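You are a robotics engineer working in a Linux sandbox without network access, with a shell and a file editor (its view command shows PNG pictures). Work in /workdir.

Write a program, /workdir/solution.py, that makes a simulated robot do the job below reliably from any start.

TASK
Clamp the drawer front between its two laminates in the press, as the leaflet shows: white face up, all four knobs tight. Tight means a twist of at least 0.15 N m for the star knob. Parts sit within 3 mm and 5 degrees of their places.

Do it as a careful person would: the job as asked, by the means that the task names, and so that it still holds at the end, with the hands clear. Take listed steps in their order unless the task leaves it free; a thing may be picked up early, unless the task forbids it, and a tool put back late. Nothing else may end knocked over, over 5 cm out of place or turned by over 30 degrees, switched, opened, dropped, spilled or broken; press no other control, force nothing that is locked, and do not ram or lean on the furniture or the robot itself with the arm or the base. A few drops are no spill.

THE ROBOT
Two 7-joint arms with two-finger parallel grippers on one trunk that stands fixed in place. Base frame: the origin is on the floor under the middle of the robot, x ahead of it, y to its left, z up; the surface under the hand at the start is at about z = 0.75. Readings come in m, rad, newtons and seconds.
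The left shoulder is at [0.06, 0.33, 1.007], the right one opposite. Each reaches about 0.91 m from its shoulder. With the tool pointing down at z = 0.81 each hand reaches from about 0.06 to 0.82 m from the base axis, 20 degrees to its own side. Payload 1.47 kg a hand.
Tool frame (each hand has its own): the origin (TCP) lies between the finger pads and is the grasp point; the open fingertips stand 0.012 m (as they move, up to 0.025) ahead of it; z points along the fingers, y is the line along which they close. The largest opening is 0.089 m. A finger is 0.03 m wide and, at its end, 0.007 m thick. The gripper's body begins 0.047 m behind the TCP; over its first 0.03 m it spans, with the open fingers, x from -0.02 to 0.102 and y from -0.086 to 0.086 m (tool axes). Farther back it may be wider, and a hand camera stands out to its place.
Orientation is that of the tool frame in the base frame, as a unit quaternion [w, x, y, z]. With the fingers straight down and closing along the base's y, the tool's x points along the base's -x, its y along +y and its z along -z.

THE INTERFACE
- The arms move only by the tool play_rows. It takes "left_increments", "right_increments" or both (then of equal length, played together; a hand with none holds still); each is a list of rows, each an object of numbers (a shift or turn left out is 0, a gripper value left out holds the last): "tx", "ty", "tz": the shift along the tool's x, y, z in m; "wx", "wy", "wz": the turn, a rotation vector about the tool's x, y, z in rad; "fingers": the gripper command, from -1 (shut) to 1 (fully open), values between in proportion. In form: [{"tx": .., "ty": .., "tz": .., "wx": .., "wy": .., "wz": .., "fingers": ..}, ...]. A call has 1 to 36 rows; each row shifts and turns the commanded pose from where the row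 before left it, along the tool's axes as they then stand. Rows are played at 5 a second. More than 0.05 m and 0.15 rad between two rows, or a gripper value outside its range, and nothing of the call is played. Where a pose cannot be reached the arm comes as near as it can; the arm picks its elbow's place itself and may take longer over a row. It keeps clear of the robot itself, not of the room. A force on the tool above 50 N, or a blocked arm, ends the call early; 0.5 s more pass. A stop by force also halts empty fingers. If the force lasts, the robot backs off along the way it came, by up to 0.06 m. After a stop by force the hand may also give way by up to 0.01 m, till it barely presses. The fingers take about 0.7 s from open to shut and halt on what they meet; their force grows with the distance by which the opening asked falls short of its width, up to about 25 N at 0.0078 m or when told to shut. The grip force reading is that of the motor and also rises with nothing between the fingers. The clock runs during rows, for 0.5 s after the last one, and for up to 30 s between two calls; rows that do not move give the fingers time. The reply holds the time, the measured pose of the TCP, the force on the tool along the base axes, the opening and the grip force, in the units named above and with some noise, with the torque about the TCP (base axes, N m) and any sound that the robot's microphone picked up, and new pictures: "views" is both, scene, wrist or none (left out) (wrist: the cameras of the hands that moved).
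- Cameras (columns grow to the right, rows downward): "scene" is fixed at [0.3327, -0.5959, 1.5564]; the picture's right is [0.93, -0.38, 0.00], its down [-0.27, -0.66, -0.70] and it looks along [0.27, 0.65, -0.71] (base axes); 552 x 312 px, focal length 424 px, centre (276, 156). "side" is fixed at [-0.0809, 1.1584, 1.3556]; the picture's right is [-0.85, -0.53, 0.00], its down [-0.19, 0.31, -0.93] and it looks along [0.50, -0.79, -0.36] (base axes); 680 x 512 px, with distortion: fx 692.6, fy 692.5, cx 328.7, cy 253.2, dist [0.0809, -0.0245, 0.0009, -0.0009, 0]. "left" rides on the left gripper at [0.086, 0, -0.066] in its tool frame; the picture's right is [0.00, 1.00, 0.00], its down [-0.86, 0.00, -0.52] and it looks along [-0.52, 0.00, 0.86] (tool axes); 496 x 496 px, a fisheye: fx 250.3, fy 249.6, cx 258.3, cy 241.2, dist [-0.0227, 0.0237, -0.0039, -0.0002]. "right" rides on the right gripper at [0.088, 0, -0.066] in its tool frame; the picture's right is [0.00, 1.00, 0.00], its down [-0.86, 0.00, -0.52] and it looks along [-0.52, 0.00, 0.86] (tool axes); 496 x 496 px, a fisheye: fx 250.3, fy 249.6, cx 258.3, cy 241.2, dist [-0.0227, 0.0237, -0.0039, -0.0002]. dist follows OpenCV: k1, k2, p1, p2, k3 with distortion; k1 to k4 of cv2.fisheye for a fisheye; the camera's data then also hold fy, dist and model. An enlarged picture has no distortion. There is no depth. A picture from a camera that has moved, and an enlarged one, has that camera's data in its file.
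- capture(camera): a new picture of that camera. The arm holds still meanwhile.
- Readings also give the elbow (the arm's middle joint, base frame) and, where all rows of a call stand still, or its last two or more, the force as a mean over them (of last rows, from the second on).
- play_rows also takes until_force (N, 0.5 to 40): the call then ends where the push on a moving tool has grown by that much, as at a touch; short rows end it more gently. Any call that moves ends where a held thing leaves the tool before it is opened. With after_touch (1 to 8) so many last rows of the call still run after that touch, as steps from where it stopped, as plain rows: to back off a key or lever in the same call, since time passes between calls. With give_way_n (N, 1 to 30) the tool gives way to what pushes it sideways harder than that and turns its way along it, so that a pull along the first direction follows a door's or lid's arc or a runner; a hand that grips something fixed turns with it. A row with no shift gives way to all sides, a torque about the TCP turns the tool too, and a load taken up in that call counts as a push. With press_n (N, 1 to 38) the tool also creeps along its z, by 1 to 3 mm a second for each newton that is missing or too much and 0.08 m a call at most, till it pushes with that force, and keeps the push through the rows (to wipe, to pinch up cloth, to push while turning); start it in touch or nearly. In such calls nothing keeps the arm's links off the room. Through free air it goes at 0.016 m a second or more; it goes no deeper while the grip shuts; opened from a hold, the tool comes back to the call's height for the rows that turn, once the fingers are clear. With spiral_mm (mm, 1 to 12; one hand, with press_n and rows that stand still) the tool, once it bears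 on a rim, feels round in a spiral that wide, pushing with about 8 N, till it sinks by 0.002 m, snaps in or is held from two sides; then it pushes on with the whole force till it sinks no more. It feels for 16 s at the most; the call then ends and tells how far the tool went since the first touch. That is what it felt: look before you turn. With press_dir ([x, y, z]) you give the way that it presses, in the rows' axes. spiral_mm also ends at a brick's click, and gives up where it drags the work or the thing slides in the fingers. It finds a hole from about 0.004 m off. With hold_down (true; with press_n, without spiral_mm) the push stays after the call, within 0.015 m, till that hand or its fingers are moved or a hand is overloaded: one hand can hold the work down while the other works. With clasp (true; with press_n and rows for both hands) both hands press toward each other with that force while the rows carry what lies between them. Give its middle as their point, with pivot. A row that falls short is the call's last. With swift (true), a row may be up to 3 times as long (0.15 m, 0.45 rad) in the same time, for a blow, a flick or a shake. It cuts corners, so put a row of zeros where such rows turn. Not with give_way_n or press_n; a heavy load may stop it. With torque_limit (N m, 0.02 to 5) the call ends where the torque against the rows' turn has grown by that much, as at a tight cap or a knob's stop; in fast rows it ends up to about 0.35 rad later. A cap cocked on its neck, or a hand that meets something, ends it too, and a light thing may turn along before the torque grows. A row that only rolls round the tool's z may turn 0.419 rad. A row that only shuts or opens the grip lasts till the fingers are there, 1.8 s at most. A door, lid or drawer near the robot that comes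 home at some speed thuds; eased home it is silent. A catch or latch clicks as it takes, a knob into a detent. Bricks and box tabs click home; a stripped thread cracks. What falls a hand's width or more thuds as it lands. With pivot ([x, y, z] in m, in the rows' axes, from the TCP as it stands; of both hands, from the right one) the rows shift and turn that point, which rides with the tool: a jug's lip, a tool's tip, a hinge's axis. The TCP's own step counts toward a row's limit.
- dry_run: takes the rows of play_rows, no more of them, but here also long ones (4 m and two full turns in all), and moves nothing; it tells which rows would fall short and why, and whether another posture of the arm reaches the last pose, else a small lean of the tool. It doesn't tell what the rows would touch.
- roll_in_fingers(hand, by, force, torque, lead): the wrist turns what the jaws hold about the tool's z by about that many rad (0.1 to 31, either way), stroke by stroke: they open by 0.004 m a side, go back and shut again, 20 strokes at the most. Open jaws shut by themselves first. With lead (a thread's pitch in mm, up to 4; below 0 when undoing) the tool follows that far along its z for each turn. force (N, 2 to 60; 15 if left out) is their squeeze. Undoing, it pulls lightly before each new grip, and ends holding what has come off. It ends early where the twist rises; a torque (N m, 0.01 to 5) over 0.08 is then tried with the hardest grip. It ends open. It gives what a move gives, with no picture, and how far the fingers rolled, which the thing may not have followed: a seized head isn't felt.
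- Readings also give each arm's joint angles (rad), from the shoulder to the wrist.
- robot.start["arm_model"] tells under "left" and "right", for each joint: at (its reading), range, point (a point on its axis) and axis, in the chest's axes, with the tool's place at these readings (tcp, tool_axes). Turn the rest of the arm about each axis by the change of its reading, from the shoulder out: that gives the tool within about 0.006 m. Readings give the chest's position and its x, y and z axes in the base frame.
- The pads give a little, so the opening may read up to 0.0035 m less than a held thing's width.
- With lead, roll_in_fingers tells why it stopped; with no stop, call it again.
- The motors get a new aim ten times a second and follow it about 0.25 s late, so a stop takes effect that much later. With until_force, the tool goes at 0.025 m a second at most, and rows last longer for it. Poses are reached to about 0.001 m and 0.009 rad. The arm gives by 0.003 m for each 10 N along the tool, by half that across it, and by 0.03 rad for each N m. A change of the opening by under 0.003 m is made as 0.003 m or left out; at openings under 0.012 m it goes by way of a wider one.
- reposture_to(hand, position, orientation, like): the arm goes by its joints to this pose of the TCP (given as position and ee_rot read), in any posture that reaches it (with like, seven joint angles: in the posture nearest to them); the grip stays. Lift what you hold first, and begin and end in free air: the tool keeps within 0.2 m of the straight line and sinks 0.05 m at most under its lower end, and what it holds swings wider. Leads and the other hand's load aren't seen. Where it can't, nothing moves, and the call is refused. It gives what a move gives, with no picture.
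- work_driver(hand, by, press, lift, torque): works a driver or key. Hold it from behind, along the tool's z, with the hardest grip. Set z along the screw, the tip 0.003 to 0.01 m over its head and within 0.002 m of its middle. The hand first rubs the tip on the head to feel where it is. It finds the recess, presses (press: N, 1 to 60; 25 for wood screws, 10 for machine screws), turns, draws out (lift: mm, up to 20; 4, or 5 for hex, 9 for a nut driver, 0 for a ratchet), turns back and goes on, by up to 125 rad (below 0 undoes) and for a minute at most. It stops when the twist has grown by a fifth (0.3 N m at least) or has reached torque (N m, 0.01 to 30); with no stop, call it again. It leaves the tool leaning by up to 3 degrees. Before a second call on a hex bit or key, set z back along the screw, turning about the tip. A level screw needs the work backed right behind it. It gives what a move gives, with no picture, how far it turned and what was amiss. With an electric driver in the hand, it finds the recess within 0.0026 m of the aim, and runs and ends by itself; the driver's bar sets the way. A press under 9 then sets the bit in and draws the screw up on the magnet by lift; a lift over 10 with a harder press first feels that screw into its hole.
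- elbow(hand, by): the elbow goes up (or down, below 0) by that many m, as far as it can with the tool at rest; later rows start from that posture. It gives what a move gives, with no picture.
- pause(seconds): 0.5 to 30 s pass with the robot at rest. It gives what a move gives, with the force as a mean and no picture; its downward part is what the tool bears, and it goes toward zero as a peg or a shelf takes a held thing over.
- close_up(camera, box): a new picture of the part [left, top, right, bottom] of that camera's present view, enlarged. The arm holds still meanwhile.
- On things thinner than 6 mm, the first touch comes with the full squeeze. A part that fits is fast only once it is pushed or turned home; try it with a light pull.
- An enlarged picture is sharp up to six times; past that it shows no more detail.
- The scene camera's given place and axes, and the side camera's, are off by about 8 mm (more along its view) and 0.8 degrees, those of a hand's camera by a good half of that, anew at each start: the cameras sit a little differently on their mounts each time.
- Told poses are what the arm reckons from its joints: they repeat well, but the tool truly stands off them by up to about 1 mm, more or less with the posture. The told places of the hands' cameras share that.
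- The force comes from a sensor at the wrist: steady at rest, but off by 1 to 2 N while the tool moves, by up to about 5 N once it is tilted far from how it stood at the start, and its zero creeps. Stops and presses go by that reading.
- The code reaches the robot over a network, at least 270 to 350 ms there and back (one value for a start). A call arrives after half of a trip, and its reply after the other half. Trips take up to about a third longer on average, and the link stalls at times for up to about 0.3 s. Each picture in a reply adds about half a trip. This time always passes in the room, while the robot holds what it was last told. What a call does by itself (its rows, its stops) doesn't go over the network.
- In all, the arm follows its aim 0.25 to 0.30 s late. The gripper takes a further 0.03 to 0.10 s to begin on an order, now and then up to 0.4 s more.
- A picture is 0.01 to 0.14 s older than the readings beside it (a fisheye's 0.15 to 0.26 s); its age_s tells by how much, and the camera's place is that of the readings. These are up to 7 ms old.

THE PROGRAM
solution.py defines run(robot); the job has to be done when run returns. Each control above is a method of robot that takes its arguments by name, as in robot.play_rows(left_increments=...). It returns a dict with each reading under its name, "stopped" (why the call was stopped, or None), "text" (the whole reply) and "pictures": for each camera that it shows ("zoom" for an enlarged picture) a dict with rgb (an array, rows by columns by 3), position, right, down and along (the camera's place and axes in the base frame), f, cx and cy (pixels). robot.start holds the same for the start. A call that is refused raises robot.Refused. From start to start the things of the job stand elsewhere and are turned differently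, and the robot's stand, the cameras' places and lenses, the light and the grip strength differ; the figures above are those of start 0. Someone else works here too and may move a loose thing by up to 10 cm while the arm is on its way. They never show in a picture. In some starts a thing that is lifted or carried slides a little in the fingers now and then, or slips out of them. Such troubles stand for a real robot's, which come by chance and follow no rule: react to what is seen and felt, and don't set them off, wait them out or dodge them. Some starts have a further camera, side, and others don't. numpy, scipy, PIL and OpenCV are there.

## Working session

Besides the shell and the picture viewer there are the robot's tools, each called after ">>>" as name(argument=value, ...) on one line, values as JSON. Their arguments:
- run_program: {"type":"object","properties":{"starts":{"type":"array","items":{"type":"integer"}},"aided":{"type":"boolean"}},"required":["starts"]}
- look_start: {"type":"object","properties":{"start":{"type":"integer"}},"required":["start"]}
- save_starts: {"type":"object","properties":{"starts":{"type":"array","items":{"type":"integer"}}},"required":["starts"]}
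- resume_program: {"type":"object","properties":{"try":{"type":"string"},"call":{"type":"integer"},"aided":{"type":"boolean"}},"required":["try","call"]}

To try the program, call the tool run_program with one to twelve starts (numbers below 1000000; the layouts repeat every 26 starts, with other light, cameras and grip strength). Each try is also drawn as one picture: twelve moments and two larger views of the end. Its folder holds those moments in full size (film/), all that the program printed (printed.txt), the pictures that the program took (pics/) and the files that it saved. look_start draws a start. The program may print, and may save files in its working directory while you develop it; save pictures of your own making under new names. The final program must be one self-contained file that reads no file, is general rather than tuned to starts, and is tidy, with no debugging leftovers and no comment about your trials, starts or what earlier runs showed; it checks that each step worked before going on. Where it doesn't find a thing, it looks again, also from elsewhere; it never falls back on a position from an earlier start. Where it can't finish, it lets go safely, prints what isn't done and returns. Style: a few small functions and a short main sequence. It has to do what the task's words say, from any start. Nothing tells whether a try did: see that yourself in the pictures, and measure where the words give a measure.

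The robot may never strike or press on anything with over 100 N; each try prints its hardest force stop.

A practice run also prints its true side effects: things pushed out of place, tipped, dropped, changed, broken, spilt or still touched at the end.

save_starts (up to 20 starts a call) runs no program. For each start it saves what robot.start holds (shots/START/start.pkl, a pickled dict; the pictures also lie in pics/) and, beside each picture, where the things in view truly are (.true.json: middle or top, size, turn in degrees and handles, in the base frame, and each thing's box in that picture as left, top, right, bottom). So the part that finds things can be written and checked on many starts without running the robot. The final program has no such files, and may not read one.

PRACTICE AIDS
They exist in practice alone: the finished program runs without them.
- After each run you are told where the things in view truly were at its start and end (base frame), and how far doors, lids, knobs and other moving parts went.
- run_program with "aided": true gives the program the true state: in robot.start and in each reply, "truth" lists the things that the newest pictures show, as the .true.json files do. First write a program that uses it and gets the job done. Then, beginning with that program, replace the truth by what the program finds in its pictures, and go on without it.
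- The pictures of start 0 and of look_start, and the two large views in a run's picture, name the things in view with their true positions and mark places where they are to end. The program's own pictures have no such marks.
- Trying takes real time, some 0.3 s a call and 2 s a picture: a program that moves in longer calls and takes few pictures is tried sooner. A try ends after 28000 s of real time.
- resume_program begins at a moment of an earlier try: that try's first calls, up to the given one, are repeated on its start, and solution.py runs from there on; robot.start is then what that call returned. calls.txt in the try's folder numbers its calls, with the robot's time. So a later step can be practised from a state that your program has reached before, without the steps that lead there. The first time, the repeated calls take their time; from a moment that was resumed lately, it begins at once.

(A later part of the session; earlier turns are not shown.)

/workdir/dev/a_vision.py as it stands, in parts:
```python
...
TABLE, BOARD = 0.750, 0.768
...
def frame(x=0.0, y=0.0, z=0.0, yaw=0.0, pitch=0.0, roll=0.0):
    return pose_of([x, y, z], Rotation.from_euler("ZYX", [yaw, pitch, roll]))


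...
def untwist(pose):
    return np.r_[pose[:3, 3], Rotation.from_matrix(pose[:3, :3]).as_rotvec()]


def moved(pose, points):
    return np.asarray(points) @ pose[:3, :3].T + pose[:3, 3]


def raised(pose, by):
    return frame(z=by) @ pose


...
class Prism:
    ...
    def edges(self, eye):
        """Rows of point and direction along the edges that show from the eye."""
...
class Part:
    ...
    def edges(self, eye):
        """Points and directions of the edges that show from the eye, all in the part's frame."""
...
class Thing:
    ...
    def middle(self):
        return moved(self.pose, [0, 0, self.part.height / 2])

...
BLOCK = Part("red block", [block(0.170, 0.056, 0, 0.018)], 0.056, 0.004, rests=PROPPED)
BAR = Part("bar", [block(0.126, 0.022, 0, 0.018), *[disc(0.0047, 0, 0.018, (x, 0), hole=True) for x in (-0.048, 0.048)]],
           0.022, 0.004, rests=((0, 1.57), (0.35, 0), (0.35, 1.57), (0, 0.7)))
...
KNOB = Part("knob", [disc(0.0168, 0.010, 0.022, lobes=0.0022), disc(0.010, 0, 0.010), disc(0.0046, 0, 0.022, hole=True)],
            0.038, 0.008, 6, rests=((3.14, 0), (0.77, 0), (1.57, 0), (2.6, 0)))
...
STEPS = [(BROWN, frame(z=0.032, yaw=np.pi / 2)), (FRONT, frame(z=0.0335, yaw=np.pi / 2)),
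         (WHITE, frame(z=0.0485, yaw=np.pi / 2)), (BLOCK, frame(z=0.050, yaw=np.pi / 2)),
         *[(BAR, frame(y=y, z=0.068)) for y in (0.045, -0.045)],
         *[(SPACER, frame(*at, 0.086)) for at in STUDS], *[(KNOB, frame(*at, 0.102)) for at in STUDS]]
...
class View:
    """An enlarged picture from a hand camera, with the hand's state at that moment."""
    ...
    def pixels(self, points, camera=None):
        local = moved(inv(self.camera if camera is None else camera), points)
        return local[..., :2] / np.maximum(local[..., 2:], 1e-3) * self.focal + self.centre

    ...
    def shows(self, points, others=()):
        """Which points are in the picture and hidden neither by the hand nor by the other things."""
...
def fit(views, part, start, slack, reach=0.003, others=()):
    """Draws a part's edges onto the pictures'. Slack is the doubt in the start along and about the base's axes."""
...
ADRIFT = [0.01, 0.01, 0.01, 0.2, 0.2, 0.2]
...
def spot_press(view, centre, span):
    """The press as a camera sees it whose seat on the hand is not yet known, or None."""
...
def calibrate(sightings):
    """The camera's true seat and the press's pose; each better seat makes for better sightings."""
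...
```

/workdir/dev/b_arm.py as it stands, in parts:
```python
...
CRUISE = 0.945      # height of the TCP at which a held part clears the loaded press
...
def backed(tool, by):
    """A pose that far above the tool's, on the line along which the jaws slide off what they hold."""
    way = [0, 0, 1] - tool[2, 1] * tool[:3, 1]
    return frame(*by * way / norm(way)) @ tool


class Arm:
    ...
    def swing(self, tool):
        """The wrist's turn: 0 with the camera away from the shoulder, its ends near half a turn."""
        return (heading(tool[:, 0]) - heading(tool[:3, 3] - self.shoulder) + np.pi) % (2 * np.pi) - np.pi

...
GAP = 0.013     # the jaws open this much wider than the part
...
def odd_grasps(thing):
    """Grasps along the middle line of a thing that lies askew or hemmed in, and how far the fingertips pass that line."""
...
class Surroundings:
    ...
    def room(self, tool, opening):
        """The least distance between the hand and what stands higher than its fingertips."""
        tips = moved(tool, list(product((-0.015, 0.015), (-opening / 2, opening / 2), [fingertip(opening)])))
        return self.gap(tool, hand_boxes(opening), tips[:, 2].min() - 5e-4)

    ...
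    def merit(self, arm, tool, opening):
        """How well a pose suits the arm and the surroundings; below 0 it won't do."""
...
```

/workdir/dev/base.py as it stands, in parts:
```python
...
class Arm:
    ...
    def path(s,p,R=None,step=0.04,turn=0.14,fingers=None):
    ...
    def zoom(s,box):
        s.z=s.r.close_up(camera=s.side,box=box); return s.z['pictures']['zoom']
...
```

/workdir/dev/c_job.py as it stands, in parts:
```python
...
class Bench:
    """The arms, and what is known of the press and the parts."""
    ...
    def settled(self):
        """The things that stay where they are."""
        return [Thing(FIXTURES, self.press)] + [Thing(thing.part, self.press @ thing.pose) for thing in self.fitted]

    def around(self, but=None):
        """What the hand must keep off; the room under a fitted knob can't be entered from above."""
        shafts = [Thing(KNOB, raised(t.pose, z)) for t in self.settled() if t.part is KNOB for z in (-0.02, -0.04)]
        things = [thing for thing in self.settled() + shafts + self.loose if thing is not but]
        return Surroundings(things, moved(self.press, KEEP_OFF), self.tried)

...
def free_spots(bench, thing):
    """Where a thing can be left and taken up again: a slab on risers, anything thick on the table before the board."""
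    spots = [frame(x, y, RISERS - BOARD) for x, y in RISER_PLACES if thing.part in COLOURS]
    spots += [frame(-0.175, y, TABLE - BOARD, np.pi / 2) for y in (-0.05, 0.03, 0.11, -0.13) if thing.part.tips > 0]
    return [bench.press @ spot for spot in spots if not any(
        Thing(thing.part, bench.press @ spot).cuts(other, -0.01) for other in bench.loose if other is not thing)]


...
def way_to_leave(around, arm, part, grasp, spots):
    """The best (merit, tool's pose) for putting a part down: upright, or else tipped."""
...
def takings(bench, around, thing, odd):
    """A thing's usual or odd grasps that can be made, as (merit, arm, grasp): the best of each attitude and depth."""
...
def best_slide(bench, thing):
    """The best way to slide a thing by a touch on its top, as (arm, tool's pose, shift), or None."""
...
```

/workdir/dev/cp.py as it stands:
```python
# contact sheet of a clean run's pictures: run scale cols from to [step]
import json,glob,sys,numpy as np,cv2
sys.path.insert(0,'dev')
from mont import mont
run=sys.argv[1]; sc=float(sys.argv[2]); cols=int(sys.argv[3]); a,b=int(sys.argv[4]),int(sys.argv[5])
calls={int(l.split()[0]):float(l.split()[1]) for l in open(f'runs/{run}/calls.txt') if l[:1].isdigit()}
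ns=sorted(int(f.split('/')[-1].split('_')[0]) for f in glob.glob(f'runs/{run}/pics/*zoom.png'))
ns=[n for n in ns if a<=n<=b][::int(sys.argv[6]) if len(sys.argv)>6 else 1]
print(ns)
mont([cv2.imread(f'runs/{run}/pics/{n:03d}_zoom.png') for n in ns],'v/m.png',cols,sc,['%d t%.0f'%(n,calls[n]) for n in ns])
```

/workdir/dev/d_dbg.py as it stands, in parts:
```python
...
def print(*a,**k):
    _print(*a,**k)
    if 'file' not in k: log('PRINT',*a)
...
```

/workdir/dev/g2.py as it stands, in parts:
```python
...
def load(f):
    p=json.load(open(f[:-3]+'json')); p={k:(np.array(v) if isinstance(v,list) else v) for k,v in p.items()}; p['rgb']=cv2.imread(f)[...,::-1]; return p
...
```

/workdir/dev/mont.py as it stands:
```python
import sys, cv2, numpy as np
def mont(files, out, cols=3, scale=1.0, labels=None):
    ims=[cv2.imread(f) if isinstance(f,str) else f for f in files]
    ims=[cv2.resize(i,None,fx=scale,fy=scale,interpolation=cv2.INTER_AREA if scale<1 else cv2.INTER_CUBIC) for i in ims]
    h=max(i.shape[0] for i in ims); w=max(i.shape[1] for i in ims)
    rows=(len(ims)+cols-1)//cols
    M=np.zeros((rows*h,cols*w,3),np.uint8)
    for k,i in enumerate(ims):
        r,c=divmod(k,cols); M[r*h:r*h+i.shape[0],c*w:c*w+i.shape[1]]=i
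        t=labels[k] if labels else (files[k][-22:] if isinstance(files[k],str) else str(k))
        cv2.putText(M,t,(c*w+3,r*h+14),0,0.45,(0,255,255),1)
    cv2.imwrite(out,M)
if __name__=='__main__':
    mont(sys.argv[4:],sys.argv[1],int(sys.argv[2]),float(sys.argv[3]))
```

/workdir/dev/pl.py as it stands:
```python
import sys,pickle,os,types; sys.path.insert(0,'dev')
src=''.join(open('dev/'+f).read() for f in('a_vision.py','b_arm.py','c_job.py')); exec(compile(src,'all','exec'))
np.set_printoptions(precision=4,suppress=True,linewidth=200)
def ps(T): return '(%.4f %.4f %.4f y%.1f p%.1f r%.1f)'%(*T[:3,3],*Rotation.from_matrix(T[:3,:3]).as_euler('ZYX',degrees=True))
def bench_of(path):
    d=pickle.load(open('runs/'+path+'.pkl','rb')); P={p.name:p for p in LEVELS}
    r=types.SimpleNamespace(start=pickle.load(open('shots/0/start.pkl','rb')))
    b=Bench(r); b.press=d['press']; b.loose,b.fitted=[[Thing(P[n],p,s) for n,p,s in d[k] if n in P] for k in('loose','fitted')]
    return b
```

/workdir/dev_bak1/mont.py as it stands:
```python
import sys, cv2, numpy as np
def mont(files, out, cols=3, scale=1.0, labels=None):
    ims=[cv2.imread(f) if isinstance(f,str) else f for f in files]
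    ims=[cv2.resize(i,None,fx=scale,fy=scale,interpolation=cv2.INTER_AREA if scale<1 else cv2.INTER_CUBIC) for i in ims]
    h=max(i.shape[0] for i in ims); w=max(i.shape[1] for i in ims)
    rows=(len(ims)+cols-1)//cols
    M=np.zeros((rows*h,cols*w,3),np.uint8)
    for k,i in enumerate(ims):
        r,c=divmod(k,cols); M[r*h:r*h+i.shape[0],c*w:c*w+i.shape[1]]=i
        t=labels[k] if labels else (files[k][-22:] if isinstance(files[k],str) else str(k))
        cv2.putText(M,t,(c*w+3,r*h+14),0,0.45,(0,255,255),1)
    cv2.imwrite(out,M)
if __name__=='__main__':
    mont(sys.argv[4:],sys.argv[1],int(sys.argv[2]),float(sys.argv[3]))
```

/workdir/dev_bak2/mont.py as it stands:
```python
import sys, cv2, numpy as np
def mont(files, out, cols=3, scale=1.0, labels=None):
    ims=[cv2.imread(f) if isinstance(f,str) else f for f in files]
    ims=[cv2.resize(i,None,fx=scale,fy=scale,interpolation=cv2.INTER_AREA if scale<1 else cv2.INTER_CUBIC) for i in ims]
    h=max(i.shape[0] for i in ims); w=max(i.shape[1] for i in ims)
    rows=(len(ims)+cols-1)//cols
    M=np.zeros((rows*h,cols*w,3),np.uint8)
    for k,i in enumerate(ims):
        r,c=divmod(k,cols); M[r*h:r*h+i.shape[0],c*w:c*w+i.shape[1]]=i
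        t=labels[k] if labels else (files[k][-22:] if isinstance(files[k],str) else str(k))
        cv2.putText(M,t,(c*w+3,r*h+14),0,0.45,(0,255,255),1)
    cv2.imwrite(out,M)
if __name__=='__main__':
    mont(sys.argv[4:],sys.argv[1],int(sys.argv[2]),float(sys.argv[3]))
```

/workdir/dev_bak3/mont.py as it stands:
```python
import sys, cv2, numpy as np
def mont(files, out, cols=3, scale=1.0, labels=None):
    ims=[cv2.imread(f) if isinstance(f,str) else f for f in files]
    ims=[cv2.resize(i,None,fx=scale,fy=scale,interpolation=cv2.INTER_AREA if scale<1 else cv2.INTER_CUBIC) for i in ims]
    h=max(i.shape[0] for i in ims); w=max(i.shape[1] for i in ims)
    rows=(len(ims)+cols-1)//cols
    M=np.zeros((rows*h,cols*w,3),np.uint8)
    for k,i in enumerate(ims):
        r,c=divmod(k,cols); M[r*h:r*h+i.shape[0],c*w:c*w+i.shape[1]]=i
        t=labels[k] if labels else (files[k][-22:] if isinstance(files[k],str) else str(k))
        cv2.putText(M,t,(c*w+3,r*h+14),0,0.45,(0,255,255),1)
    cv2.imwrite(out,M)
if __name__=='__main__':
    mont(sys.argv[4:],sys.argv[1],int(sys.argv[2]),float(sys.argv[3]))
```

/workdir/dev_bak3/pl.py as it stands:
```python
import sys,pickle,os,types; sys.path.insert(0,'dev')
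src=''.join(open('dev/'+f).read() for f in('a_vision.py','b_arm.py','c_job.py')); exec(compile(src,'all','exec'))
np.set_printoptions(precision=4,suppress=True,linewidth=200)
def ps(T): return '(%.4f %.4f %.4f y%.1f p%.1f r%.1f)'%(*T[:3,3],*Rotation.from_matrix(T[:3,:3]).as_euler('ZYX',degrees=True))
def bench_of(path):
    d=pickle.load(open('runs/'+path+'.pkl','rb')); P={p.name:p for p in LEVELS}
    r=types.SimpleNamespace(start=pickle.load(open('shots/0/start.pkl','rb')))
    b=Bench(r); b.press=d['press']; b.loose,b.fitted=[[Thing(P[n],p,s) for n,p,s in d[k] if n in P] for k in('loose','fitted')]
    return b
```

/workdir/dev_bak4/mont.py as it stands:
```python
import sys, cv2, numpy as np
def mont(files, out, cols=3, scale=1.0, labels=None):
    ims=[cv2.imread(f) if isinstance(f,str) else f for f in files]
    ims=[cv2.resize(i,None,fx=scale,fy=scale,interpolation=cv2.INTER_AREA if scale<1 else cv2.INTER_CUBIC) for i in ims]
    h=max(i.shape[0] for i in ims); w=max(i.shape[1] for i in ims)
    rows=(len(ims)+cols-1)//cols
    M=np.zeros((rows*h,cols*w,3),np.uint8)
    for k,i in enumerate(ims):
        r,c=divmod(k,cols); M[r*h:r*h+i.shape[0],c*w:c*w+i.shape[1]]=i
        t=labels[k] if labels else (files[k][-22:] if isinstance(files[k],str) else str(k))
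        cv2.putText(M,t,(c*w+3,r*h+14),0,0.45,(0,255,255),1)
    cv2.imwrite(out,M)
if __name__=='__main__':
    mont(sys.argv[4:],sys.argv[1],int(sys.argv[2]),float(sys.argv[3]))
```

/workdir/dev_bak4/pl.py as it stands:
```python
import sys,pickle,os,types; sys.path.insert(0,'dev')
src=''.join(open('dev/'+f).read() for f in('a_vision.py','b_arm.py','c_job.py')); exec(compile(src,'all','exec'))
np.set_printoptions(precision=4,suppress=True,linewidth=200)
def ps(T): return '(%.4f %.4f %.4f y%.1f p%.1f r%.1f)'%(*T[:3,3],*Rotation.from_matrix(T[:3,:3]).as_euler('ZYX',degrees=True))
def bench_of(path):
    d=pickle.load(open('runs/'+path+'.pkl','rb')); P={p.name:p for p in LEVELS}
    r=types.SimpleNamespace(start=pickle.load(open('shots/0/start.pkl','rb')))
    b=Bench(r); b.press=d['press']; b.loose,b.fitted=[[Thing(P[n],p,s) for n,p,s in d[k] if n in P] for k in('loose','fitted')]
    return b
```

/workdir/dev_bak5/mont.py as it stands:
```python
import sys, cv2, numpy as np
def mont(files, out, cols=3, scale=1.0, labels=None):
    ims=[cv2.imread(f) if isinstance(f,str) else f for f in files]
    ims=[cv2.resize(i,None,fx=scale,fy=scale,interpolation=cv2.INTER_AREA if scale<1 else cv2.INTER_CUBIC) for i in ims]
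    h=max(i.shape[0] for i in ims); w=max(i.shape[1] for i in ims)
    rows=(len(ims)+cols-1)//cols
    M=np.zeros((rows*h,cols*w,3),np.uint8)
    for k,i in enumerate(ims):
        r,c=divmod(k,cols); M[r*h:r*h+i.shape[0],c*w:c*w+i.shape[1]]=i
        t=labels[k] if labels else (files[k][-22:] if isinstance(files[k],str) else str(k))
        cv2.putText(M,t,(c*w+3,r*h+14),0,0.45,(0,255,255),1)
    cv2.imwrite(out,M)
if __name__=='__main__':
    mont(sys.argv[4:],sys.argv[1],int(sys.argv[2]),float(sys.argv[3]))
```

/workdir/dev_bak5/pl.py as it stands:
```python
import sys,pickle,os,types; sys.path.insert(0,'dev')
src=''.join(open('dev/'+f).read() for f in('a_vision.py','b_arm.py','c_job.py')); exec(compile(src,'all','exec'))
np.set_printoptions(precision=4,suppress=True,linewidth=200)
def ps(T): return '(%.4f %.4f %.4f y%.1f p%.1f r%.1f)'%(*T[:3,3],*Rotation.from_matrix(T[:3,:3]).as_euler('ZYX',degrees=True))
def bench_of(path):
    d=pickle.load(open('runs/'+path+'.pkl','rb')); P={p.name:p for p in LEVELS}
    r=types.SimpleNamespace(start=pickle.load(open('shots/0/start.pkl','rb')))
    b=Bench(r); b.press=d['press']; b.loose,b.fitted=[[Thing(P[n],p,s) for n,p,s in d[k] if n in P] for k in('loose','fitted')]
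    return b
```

View /workdir/v/m.png

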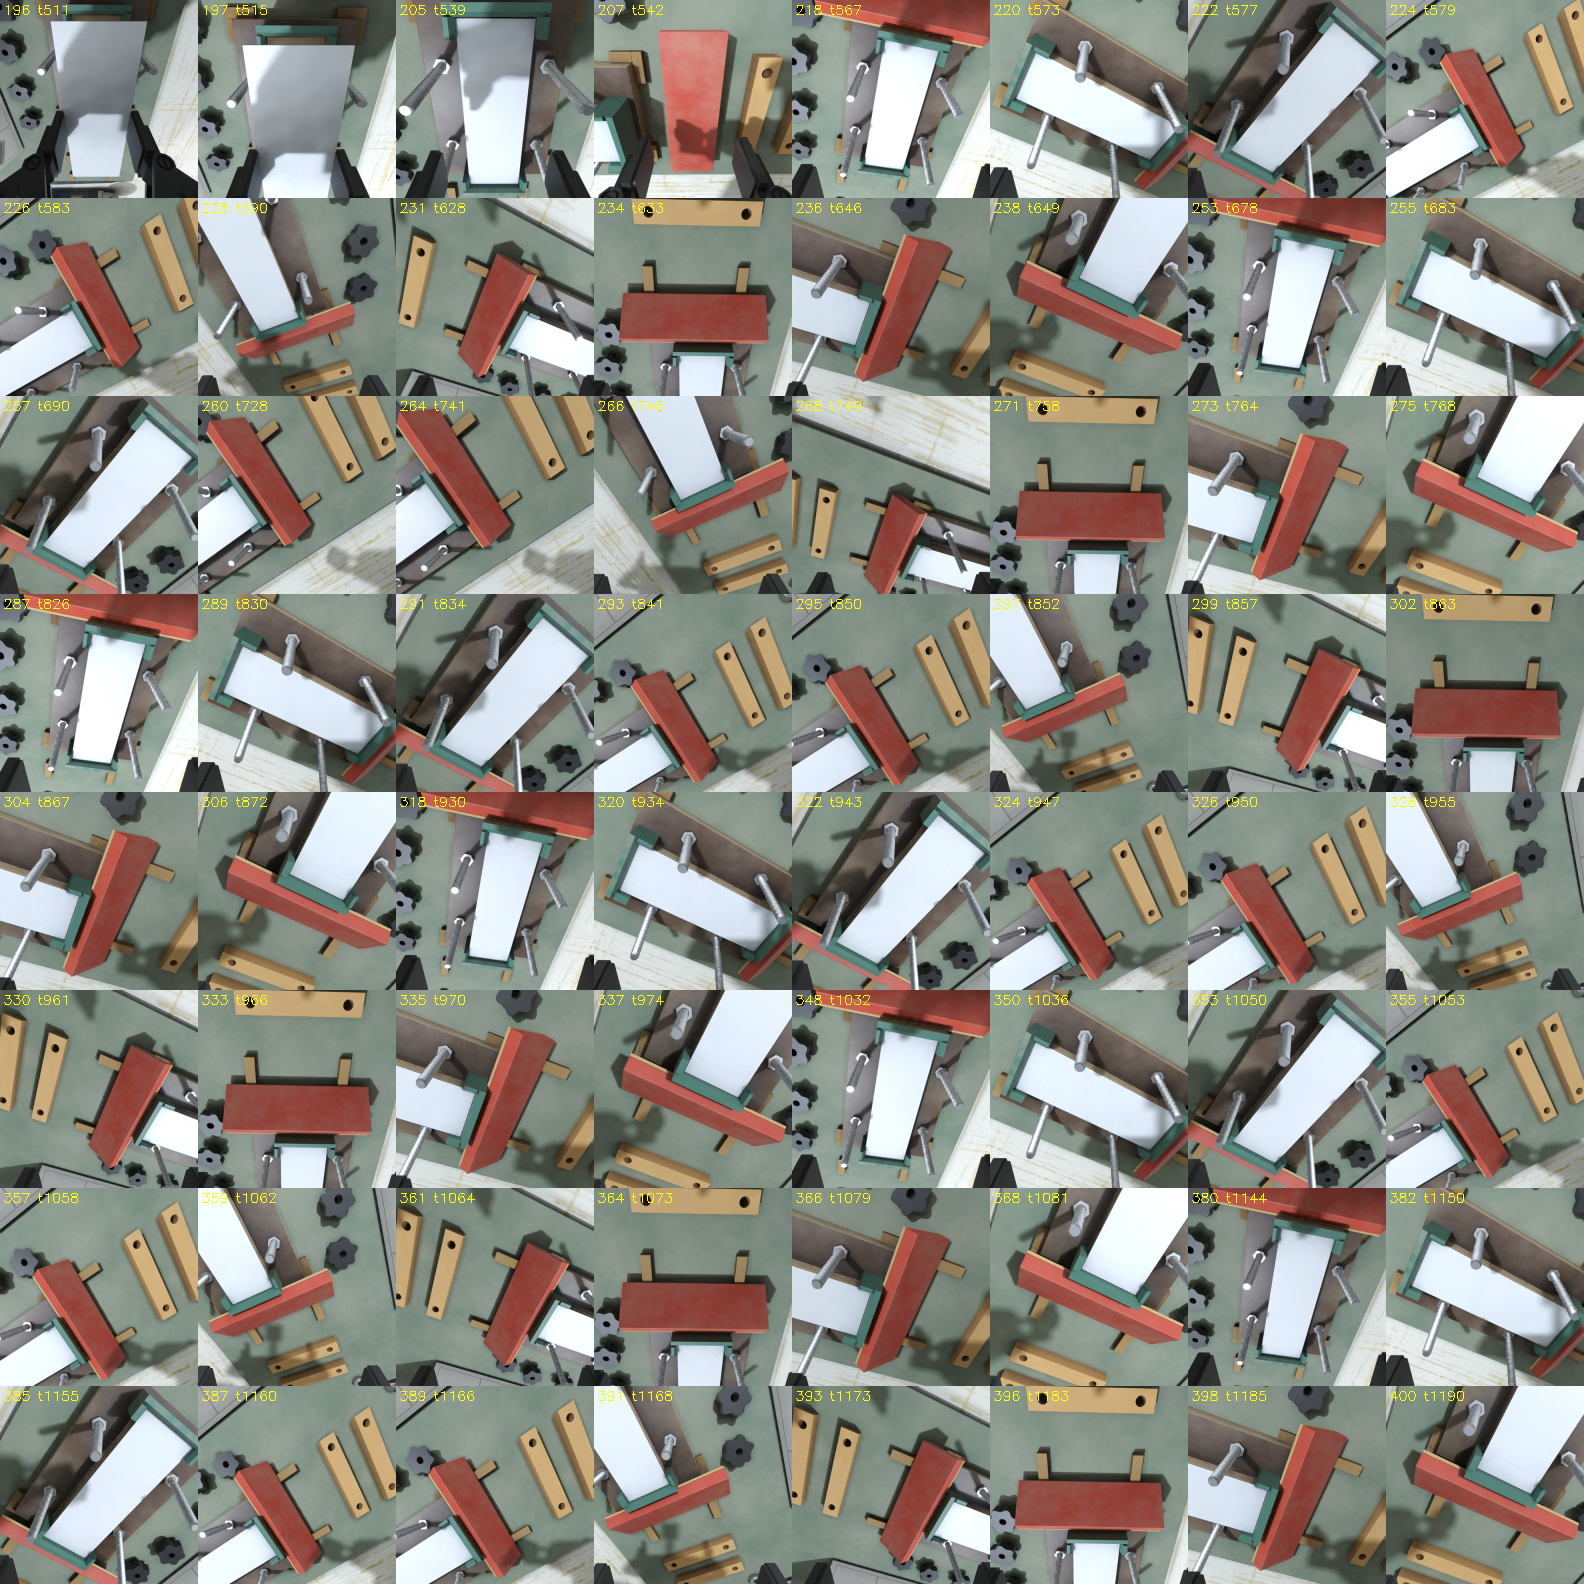

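```bash
cd /workdir; sed -n 207,253p runs/040_start162/calls.txt | tr '\n' '|'; echo; cat > dev/cs.py <<'E'
# rebuild a state from a clean run
from pl import *
import json,glob,time
START=pickle.load(open('shots/0/start.pkl','rb'))
def pic(run,name):
    d=json.load(open(f'runs/{run}/pics/{name}.json')); d['rgb']=cv2.imread(f'runs/{run}/pics/{name}.png')[...,::-1].copy(); return d
def numbers(run): return sorted(int(f.split('/')[-1].split('_')[0]) for f in glob.glob(f'runs/{run}/pics/*zoom.png'))
def cview(run,n,arm,opening=0.089):
    d=pic(run,'%03d_zoom'%n); v=View(d,arm.mount,np.eye(4),opening); v.tool=v.told@inv(arm.seat); return v
def rebuild(run):
    f=f'runs/{run}/cal.pkl'; s=int(run.split('start')[1])
    st=pickle.load(open(f'shots/{s}/start.pkl','rb')); b=Bench(types.SimpleNamespace(start=st))
    if os.path.exists(f):
        b.press,b.arms[0].mount,b.arms[1].mount=pickle.load(open(f,'rb')); return b
    ns=numbers(run); p=np.array([0.6,0.12,BOARD]); b.press=spot_press(cview(run,ns[0],b.arms[0]),p,0.14)
    for arm,k in ((b.arms[1],ns[1:7]),(b.arms[0],ns[7:13])):
        vs=[cview(run,n,arm) for n in k]; S=[(v,spot_press(v,b.press[:3,3],0.04)) for v in vs]
        arm.mount,b.press=calibrate([x for x in S if x[1] is not None]); print(arm.side,sum(x[1] is not None for x in S),untwist(arm.mount)*1e3,ps(b.press))
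    pickle.dump((b.press,b.arms[0].mount,b.arms[1].mount),open(f,'wb')); return b
def save_state(bench,path,t):
    L=lambda ts:[(t.part.name,t.pose,t.score) for t in ts]
    pickle.dump(dict(press=bench.press,loose=L(bench.loose),fitted=L(bench.fitted),trail=bench.trail,lost={},arms=[(a.lens,a.seat,a.mount,a.parked) for a in bench.arms],t=t),open(path,'wb'))
if __name__=='__main__':
    for r in sys.argv[1:]: rebuild(r)
E
python3 dev/cp.py 040_start152 0.4 8 100 330
```

```text
207 541.5 s play_rows|208 543.0 s play_rows|209 548.2 s play_rows|210 549.8 s play_rows|211 553.8 s play_rows|212 556.4 s reposture_to|213 558.1 s play_rows|214 558.4 s close_up|215 562.6 s play_rows|216 562.9 s close_up|217 566.8 s play_rows|218 567.1 s close_up|219 572.9 s play_rows|220 573.2 s close_up|221 575.1 s play_rows|222 576.6 s reposture_to|223 578.4 s play_rows|224 578.6 s close_up|225 583.0 s play_rows|226 583.3 s close_up|227 590.2 s play_rows|228 590.5 s close_up|229 623.6 s play_rows|230 623.9 s close_up|231 628.1 s play_rows|232 628.4 s close_up|233 632.3 s play_rows|234 632.6 s close_up|235 639.5 s play_rows|236 646.3 s play_rows|237 647.9 s play_rows|238 649.3 s play_rows|239 650.7 s play_rows|240 652.5 s play_rows|241 655.7 s play_rows|242 657.3 s play_rows|243 659.5 s play_rows|244 661.1 s play_rows|245 661.4 s close_up|246 665.5 s play_rows|247 665.8 s close_up|248 669.8 s play_rows|249 670.1 s close_up|250 675.9 s play_rows|251 676.2 s close_up|252 678.1 s play_rows|253 678.4 s close_up|
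[100, 105, 109, 115, 123, 124, 132, 135, 141, 142, 150, 152, 162, 164, 166, 169, 173, 177, 180, 183, 185, 187, 197, 199, 201, 204, 208, 212, 214, 217, 219, 221, 233, 235, 237, 239, 241, 244, 246, 249, 251, 253, 263, 265, 267, 269, 273, 277, 280, 282, 285, 287, 290, 303, 318]
```

>>> save_starts(starts=[152,153,162])

```text
shots/152: start.pkl, pics/000_scene.true.json, pics/000_right.true.json, pics/000_left.true.json, pics/000_side.true.json
shots/153: start.pkl, pics/000_scene.true.json, pics/000_right.true.json, pics/000_left.true.json, pics/000_side.true.json
shots/162: start.pkl, pics/000_scene.true.json, pics/000_right.true.json, pics/000_left.true.json, pics/000_side.true.json
```

View /workdir/v/m.png

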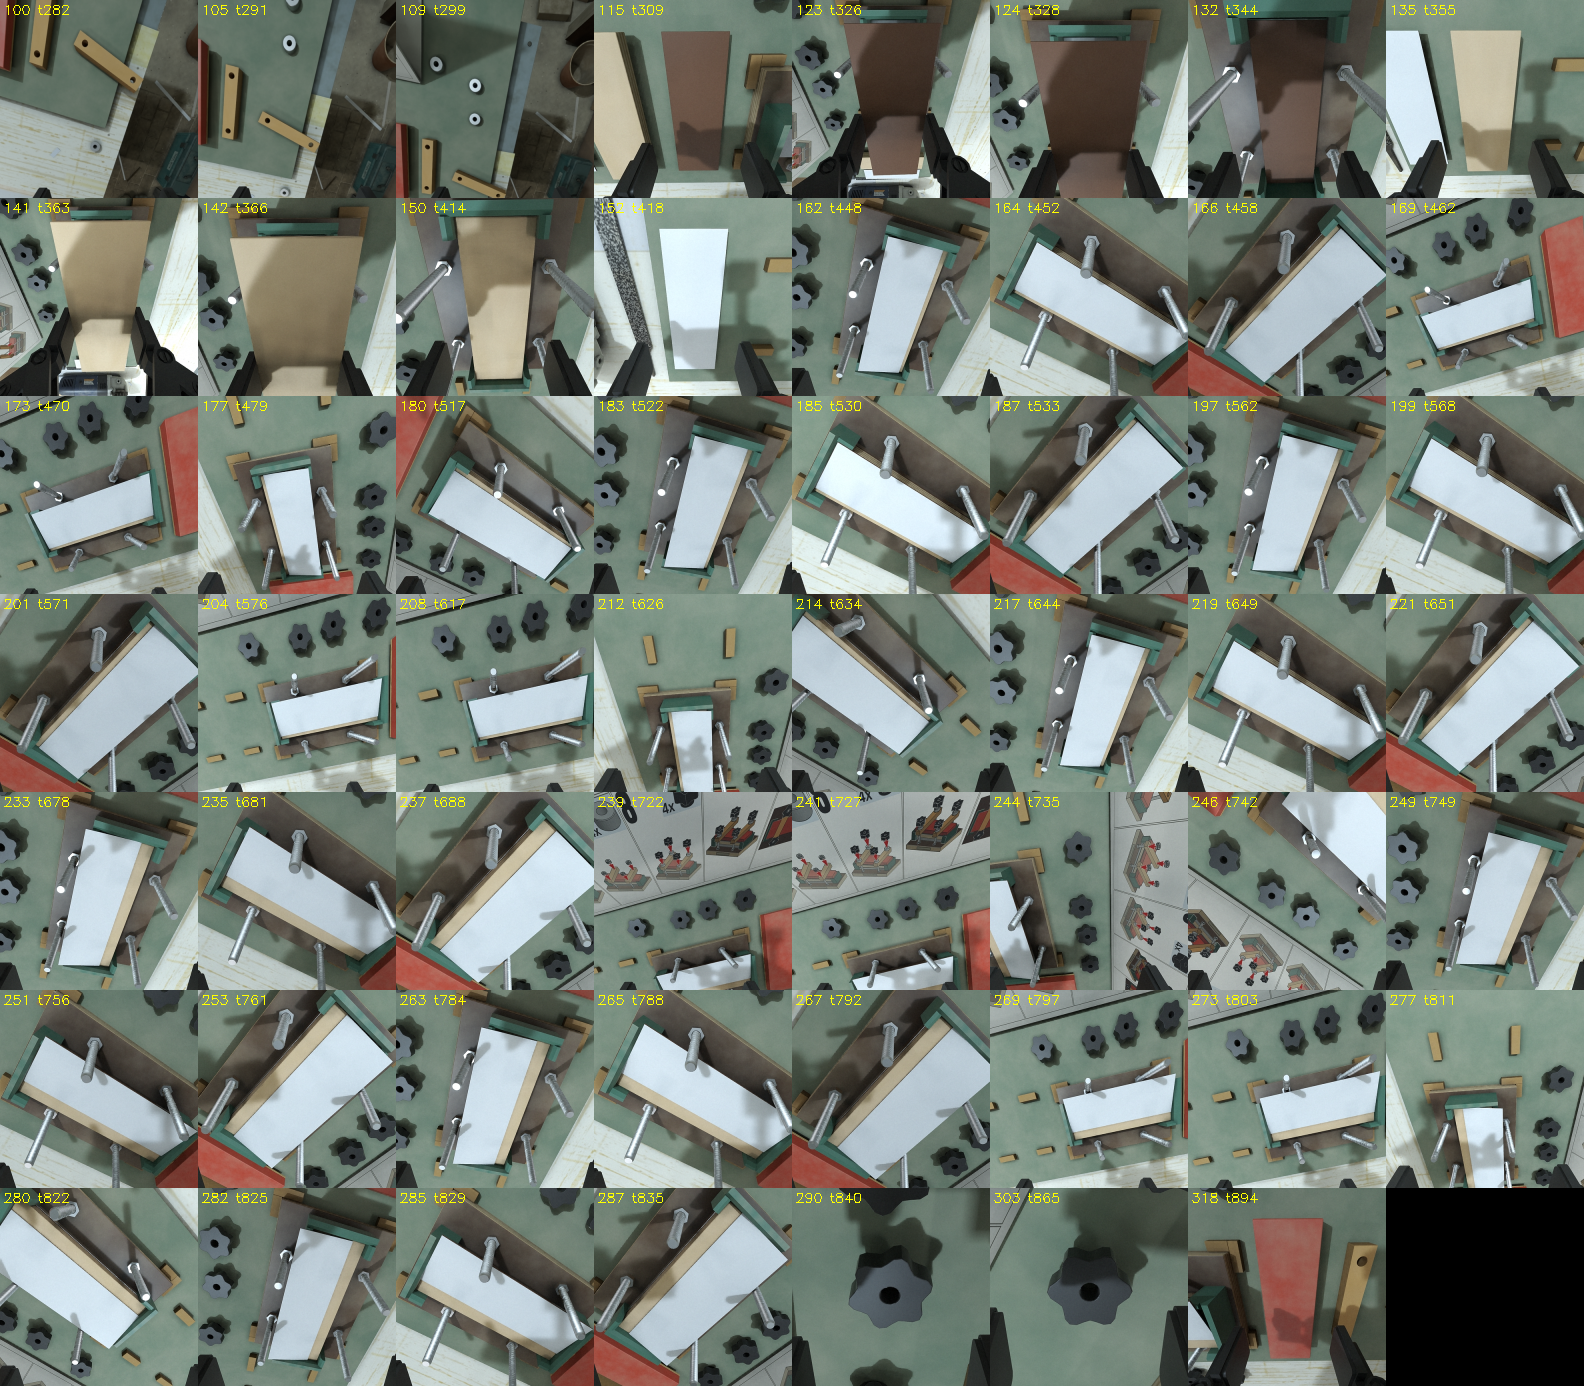

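```bash
cd /workdir; export OMP_NUM_THREADS=1; (python3 dev/cs.py 040_start152 040_start153 &  python3 dev/cs.py 040_start162; wait); cat > dev/r1.py <<'E'
from cs import *
run='040_start162'; b=rebuild(run); b.fitted=[Thing(p,s) for p,s in STEPS[:3]]
b.loose=[Thing(BAR,frame(.605,-.117,BOARD)),Thing(BAR,frame(.605,-.171,BOARD))]+[Thing(KNOB,frame(x,y,BOARD)) for x,y in((.725,.22),(.725,.15),(.725,.08),(.714,.023))]
vs=[cview(run,n,b.arms[1]) for n in (234,236,238)]
t=fit(vs,BLOCK,frame(.606,-.003,.785,0,0,0.25),ADRIFT,0.004,b.settled()); print(t.score,ps(inv(b.press)@t.pose),t.middle())
b.loose.append(t); b.trail=t.middle(); save_state(b,f'runs/{run}/s3.pkl',632.6)
ar=b.around(but=t)
for odd in (False,True):
    T=takings(b,ar,t,odd); print(odd,len(T))
    for m,a,g in T: print(m,a.side,ps(g),way_to_leave(ar,a,BLOCK,g,free_spots(b,t))[0])
for k in range(3):
    a,tool,sh=best_slide(b,t); print(a.side,ps(inv(b.press)@tool),sh); b.tried.append(tool)
import collections
C=collections.Counter()
for arm,(g,d) in product(b.arms,odd_grasps(t)):
    tool=t.pose@g; op=0.056+GAP
    spare = min(arm.spare(tool), arm.spare(raised(tool, CRUISE - tool[2, 3]))); swing, lean = abs(arm.swing(tool)), np.arccos(np.clip(-tool[2, 2], -1, 1))
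    if spare>0 and swing<1.9 and lean<.95: 
        r=ar.room(tool,op)
        if r>0: print(arm.side,ps(g),'room %.4f'%r,ar.merit(arm,tool,op),ar.room(tool,0.054),[ar.room(backed(tool,by),op).round(4) for by in (0.018,0.036,0.055)])
E
python3 dev/r1.py
```

```text
right 6 [ 0.1767 -4.4644  1.5995 -5.027   1.7553 -1.4047] (0.5955 0.1147 0.7680 y-0.1 p0.0 r0.0)
left 6 [-2.6688 -3.2623 -7.7561  1.9096  6.2766 -0.0866] (0.5953 0.1145 0.7680 y-0.0 p0.0 r0.0)
right 6 [-2.7407  0.5425  3.043   7.5349  4.8102  1.0557] (0.5948 0.1650 0.7680 y-0.0 p0.0 r0.0)
left 6 [ 1.8399 -1.2293  0.2482 -0.4124  3.818   8.1167] (0.5947 0.1650 0.7680 y-0.1 p0.0 r0.0)
right 6 [-0.7973  3.1748 -3.2088 -1.3905  2.816  -6.7968] (0.5950 0.0650 0.7680 y0.2 p0.0 r0.0)
left 6 [ 4.5539 -0.2074  1.0281  5.2749  1.0062 -2.1366] (0.5944 0.0641 0.7680 y-0.2 p0.0 r0.0)
0.31977713550875886 (0.0090 -0.1159 0.0158 y0.2 p0.1 r17.5) [ 0.6042 -0.0042  0.7924]
False 0
True 12
1.9479637200003403 left (-0.0680 0.0000 0.0308 y0.0 p-0.1 r180.0) 18.51861106134345
2.0302927339770473 left (0.0615 -0.0000 0.0298 y0.0 p-17.2 r180.0) 18.158658383869934
1.6857874668827446 left (-0.0803 -0.0000 0.0270 y0.0 p-34.4 r180.0) 17.798604424359368
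2.1080262625850175 left (-0.0680 0.0000 0.0268 y0.0 p-0.1 r180.0) 18.51861106353269
1.409273352099245 left (-0.0733 -0.0000 0.0260 y0.0 p-17.2 r180.0) 18.158608290789374
1.640903680855177 left (-0.0781 -0.0000 0.0237 y0.0 p-34.4 r180.0) 17.79860568520237
2.2508414223615683 right (0.0510 0.0000 0.0308 y0.0 p-0.1 r180.0) 18.512774409740853
2.0256986051745027 right (0.0615 -0.0000 0.0298 y0.0 p-17.2 r180.0) 18.152954868427436
1.6719894608651573 right (-0.0803 -0.0000 0.0270 y0.0 p-34.4 r180.0) 17.78966665415337
2.410795146669161 right (0.0510 0.0000 0.0268 y0.0 p-0.1 r180.0) 18.512774483335654
1.4036860628196322 right (-0.0733 -0.0000 0.0260 y0.0 p-17.2 r180.0) 18.14988564514349
1.6270486578857288 right (-0.0781 -0.0000 0.0237 y0.0 p-34.4 r180.0) 17.4597378089582Traceback (most recent call last):
  File "/workdir/dev/r1.py", line 12, in <module>
    a,tool,sh=best_slide(b,t); print(a.side,ps(inv(b.press)@tool),sh); b.tried.append(tool)
    ^^^^^^^^^
TypeError: cannot unpack non-iterable NoneType object
```

```bash
cd /workdir; export OMP_NUM_THREADS=1; sed -i 's/cview(run,n,b.arms\[1\])/cview(run,n,b.arms[0])/' dev/r1.py; python3 dev/r1.py
```

```text
0.4472785763050937 (0.0102 -0.1157 0.0135 y0.2 p0.0 r17.7) [ 0.6055 -0.004   0.79  ]
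False 0
True 8
1.8682765522414733 left (-0.0680 -0.0000 0.0308 y0.0 p-0.0 r180.0) 18.51897278429214
1.5426902804862603 left (-0.0745 -0.0000 0.0298 y-0.0 p-17.2 r180.0) 18.15896937464209
1.5272507023177129 left (-0.0803 -0.0000 0.0270 y-0.0 p-34.4 r180.0) 17.79896614693943
1.0119612690550395 left (-0.0780 -0.0000 0.0237 y-0.0 p-34.4 r180.0) 17.798967407188368
2.3243524090811736 right (0.0510 -0.0000 0.0308 y0.0 p-0.0 r180.0) 18.51313624386117
1.5371913760961329 right (-0.0745 -0.0000 0.0298 y-0.0 p-17.2 r180.0) 18.150211198007888
1.5133892829218643 right (-0.0803 -0.0000 0.0270 y-0.0 p-34.4 r180.0) 17.790028544917732
0.9980424530856106 right (-0.0780 -0.0000 0.0237 y-0.0 p-34.4 r180.0) 17.46009966673701Traceback (most recent call last):
  File "/workdir/dev/r1.py", line 12, in <module>
    a,tool,sh=best_slide(b,t); print(a.side,ps(inv(b.press)@tool),sh); b.tried.append(tool)
    ^^^^^^^^^
TypeError: cannot unpack non-iterable NoneType object
```

```bash
cd /workdir; export OMP_NUM_THREADS=1; cat >> dev/cs.py <<'E'
from mont import mont
def draw(view,things,scale=1.0,label='',others=()):
    im=cv2.resize((view.image**2).clip(0,255).astype(np.uint8)[...,::-1],None,fx=scale,fy=scale,interpolation=cv2.INTER_CUBIC).copy()
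    for t in things:
        P,_=t.part.edges(moved(inv(t.pose),view.eye)); P=moved(t.pose,P); s=view.shows(P,[o for o in others if o is not t])
        for u,k in zip(view.pixels(P),s):
            cv2.circle(im,tuple(np.round(((u+.5)*scale-.5)*4).clip(-9999,9999).astype(int).tolist()),3,(0,255,255) if k else (255,128,0),-1,cv2.LINE_AA,2)
    return im
E
cat > dev/r2.py <<'E'
from cs import *
run='040_start162'; b=rebuild(run); b.fitted=[Thing(p,s) for p,s in STEPS[:3]]
for a in b.arms:
  vs=[cview(run,n,a) for n in (234,236,238)]
  for z in (.783,.785,.787):
    t=fit(vs,BLOCK,frame(.606,-.002,z,0,0,0.31),ADRIFT,0.004,b.settled()); print(a.side,t.score,ps(inv(b.press)@t.pose),t.middle())
    if a.side=='left' and z==.785: ims=[draw(v,[t],others=b.settled()) for v in vs]
ims.append(cv2.resize(cv2.imread(sorted(glob.glob(f'runs/{run}/film/*'))[5]),(496,496)))
mont(ims,'v/m.png',4,0.9)
E
python3 dev/r2.py
```

```text
left 0.4476322324454558 (0.0102 -0.1157 0.0135 y0.2 p0.1 r17.7) [ 0.6055 -0.004   0.79  ]
left 0.46401151856842354 (0.0105 -0.1156 0.0143 y0.1 p0.6 r22.3) [ 0.6059 -0.0046  0.7906]
left 0.4651075338666218 (0.0105 -0.1156 0.0143 y0.1 p0.6 r22.3) [ 0.6059 -0.0046  0.7906]
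right 0.31583332734884445 (0.0091 -0.1159 0.0158 y0.2 p0.1 r17.6) [ 0.6044 -0.0042  0.7924]
right 0.3622157988110321 (0.0086 -0.1154 0.0179 y0.2 p-0.0 r21.8) [ 0.6039 -0.0042  0.7942]
right 0.3634783029788344 (0.0088 -0.1154 0.0179 y0.2 p0.1 r21.8) [ 0.604  -0.0042  0.7942]
```

View /workdir/v/m.png

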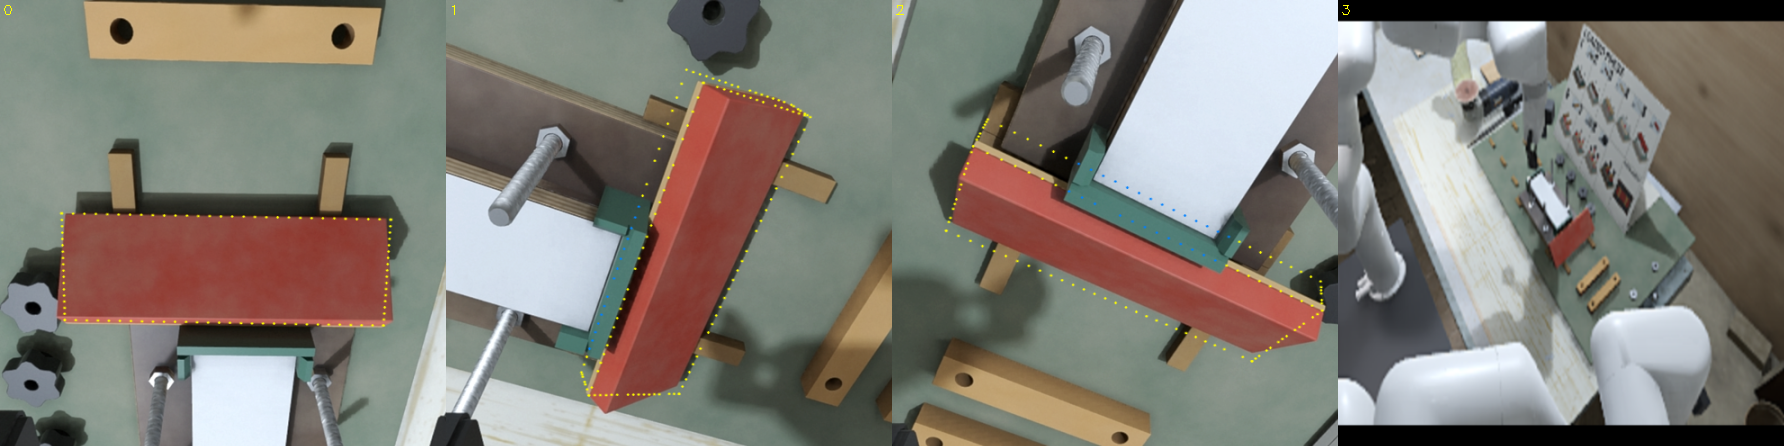

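```bash
cd /workdir; export OMP_NUM_THREADS=1; sed -i 's/frame(.606,-.003,.785,0,0,0.25)/frame(.606,.001,.787,0,0,0.7)/' dev/r1.py; python3 dev/r1.py
```

```text
0.8667840440987221 (0.0107 -0.1144 0.0204 y0.2 p0.3 r44.1) [ 0.606  -0.0062  0.7949]
False 0
True 0
right (0.0108 -0.1269 0.0579 y30.0 p0.0 r180.0) [-0.055  -0.0001  0.0003]
left (0.0108 -0.1269 0.0579 y-30.0 p0.0 r180.0) [-0.055  -0.0001  0.0003]
left (0.0108 -0.1269 0.0579 y-60.0 p-0.0 r180.0) [-0.055  -0.0001  0.0003]
```

```bash
cd /workdir; python3 dev/cp.py 040_start153 0.4 8 100 300
```

```text
[101, 104, 106, 108, 111, 113, 118, 120, 122, 125, 127, 129, 132, 135, 137, 139, 142, 146, 150, 152, 154, 158, 161, 165, 168, 170, 173, 176, 181, 183, 185, 188, 192, 196, 198, 200, 204, 207, 211, 213, 215, 219, 222, 226, 228, 230, 234, 239, 240, 245, 249, 254, 255, 261, 267, 283, 285, 287, 289, 294, 296, 298]
```

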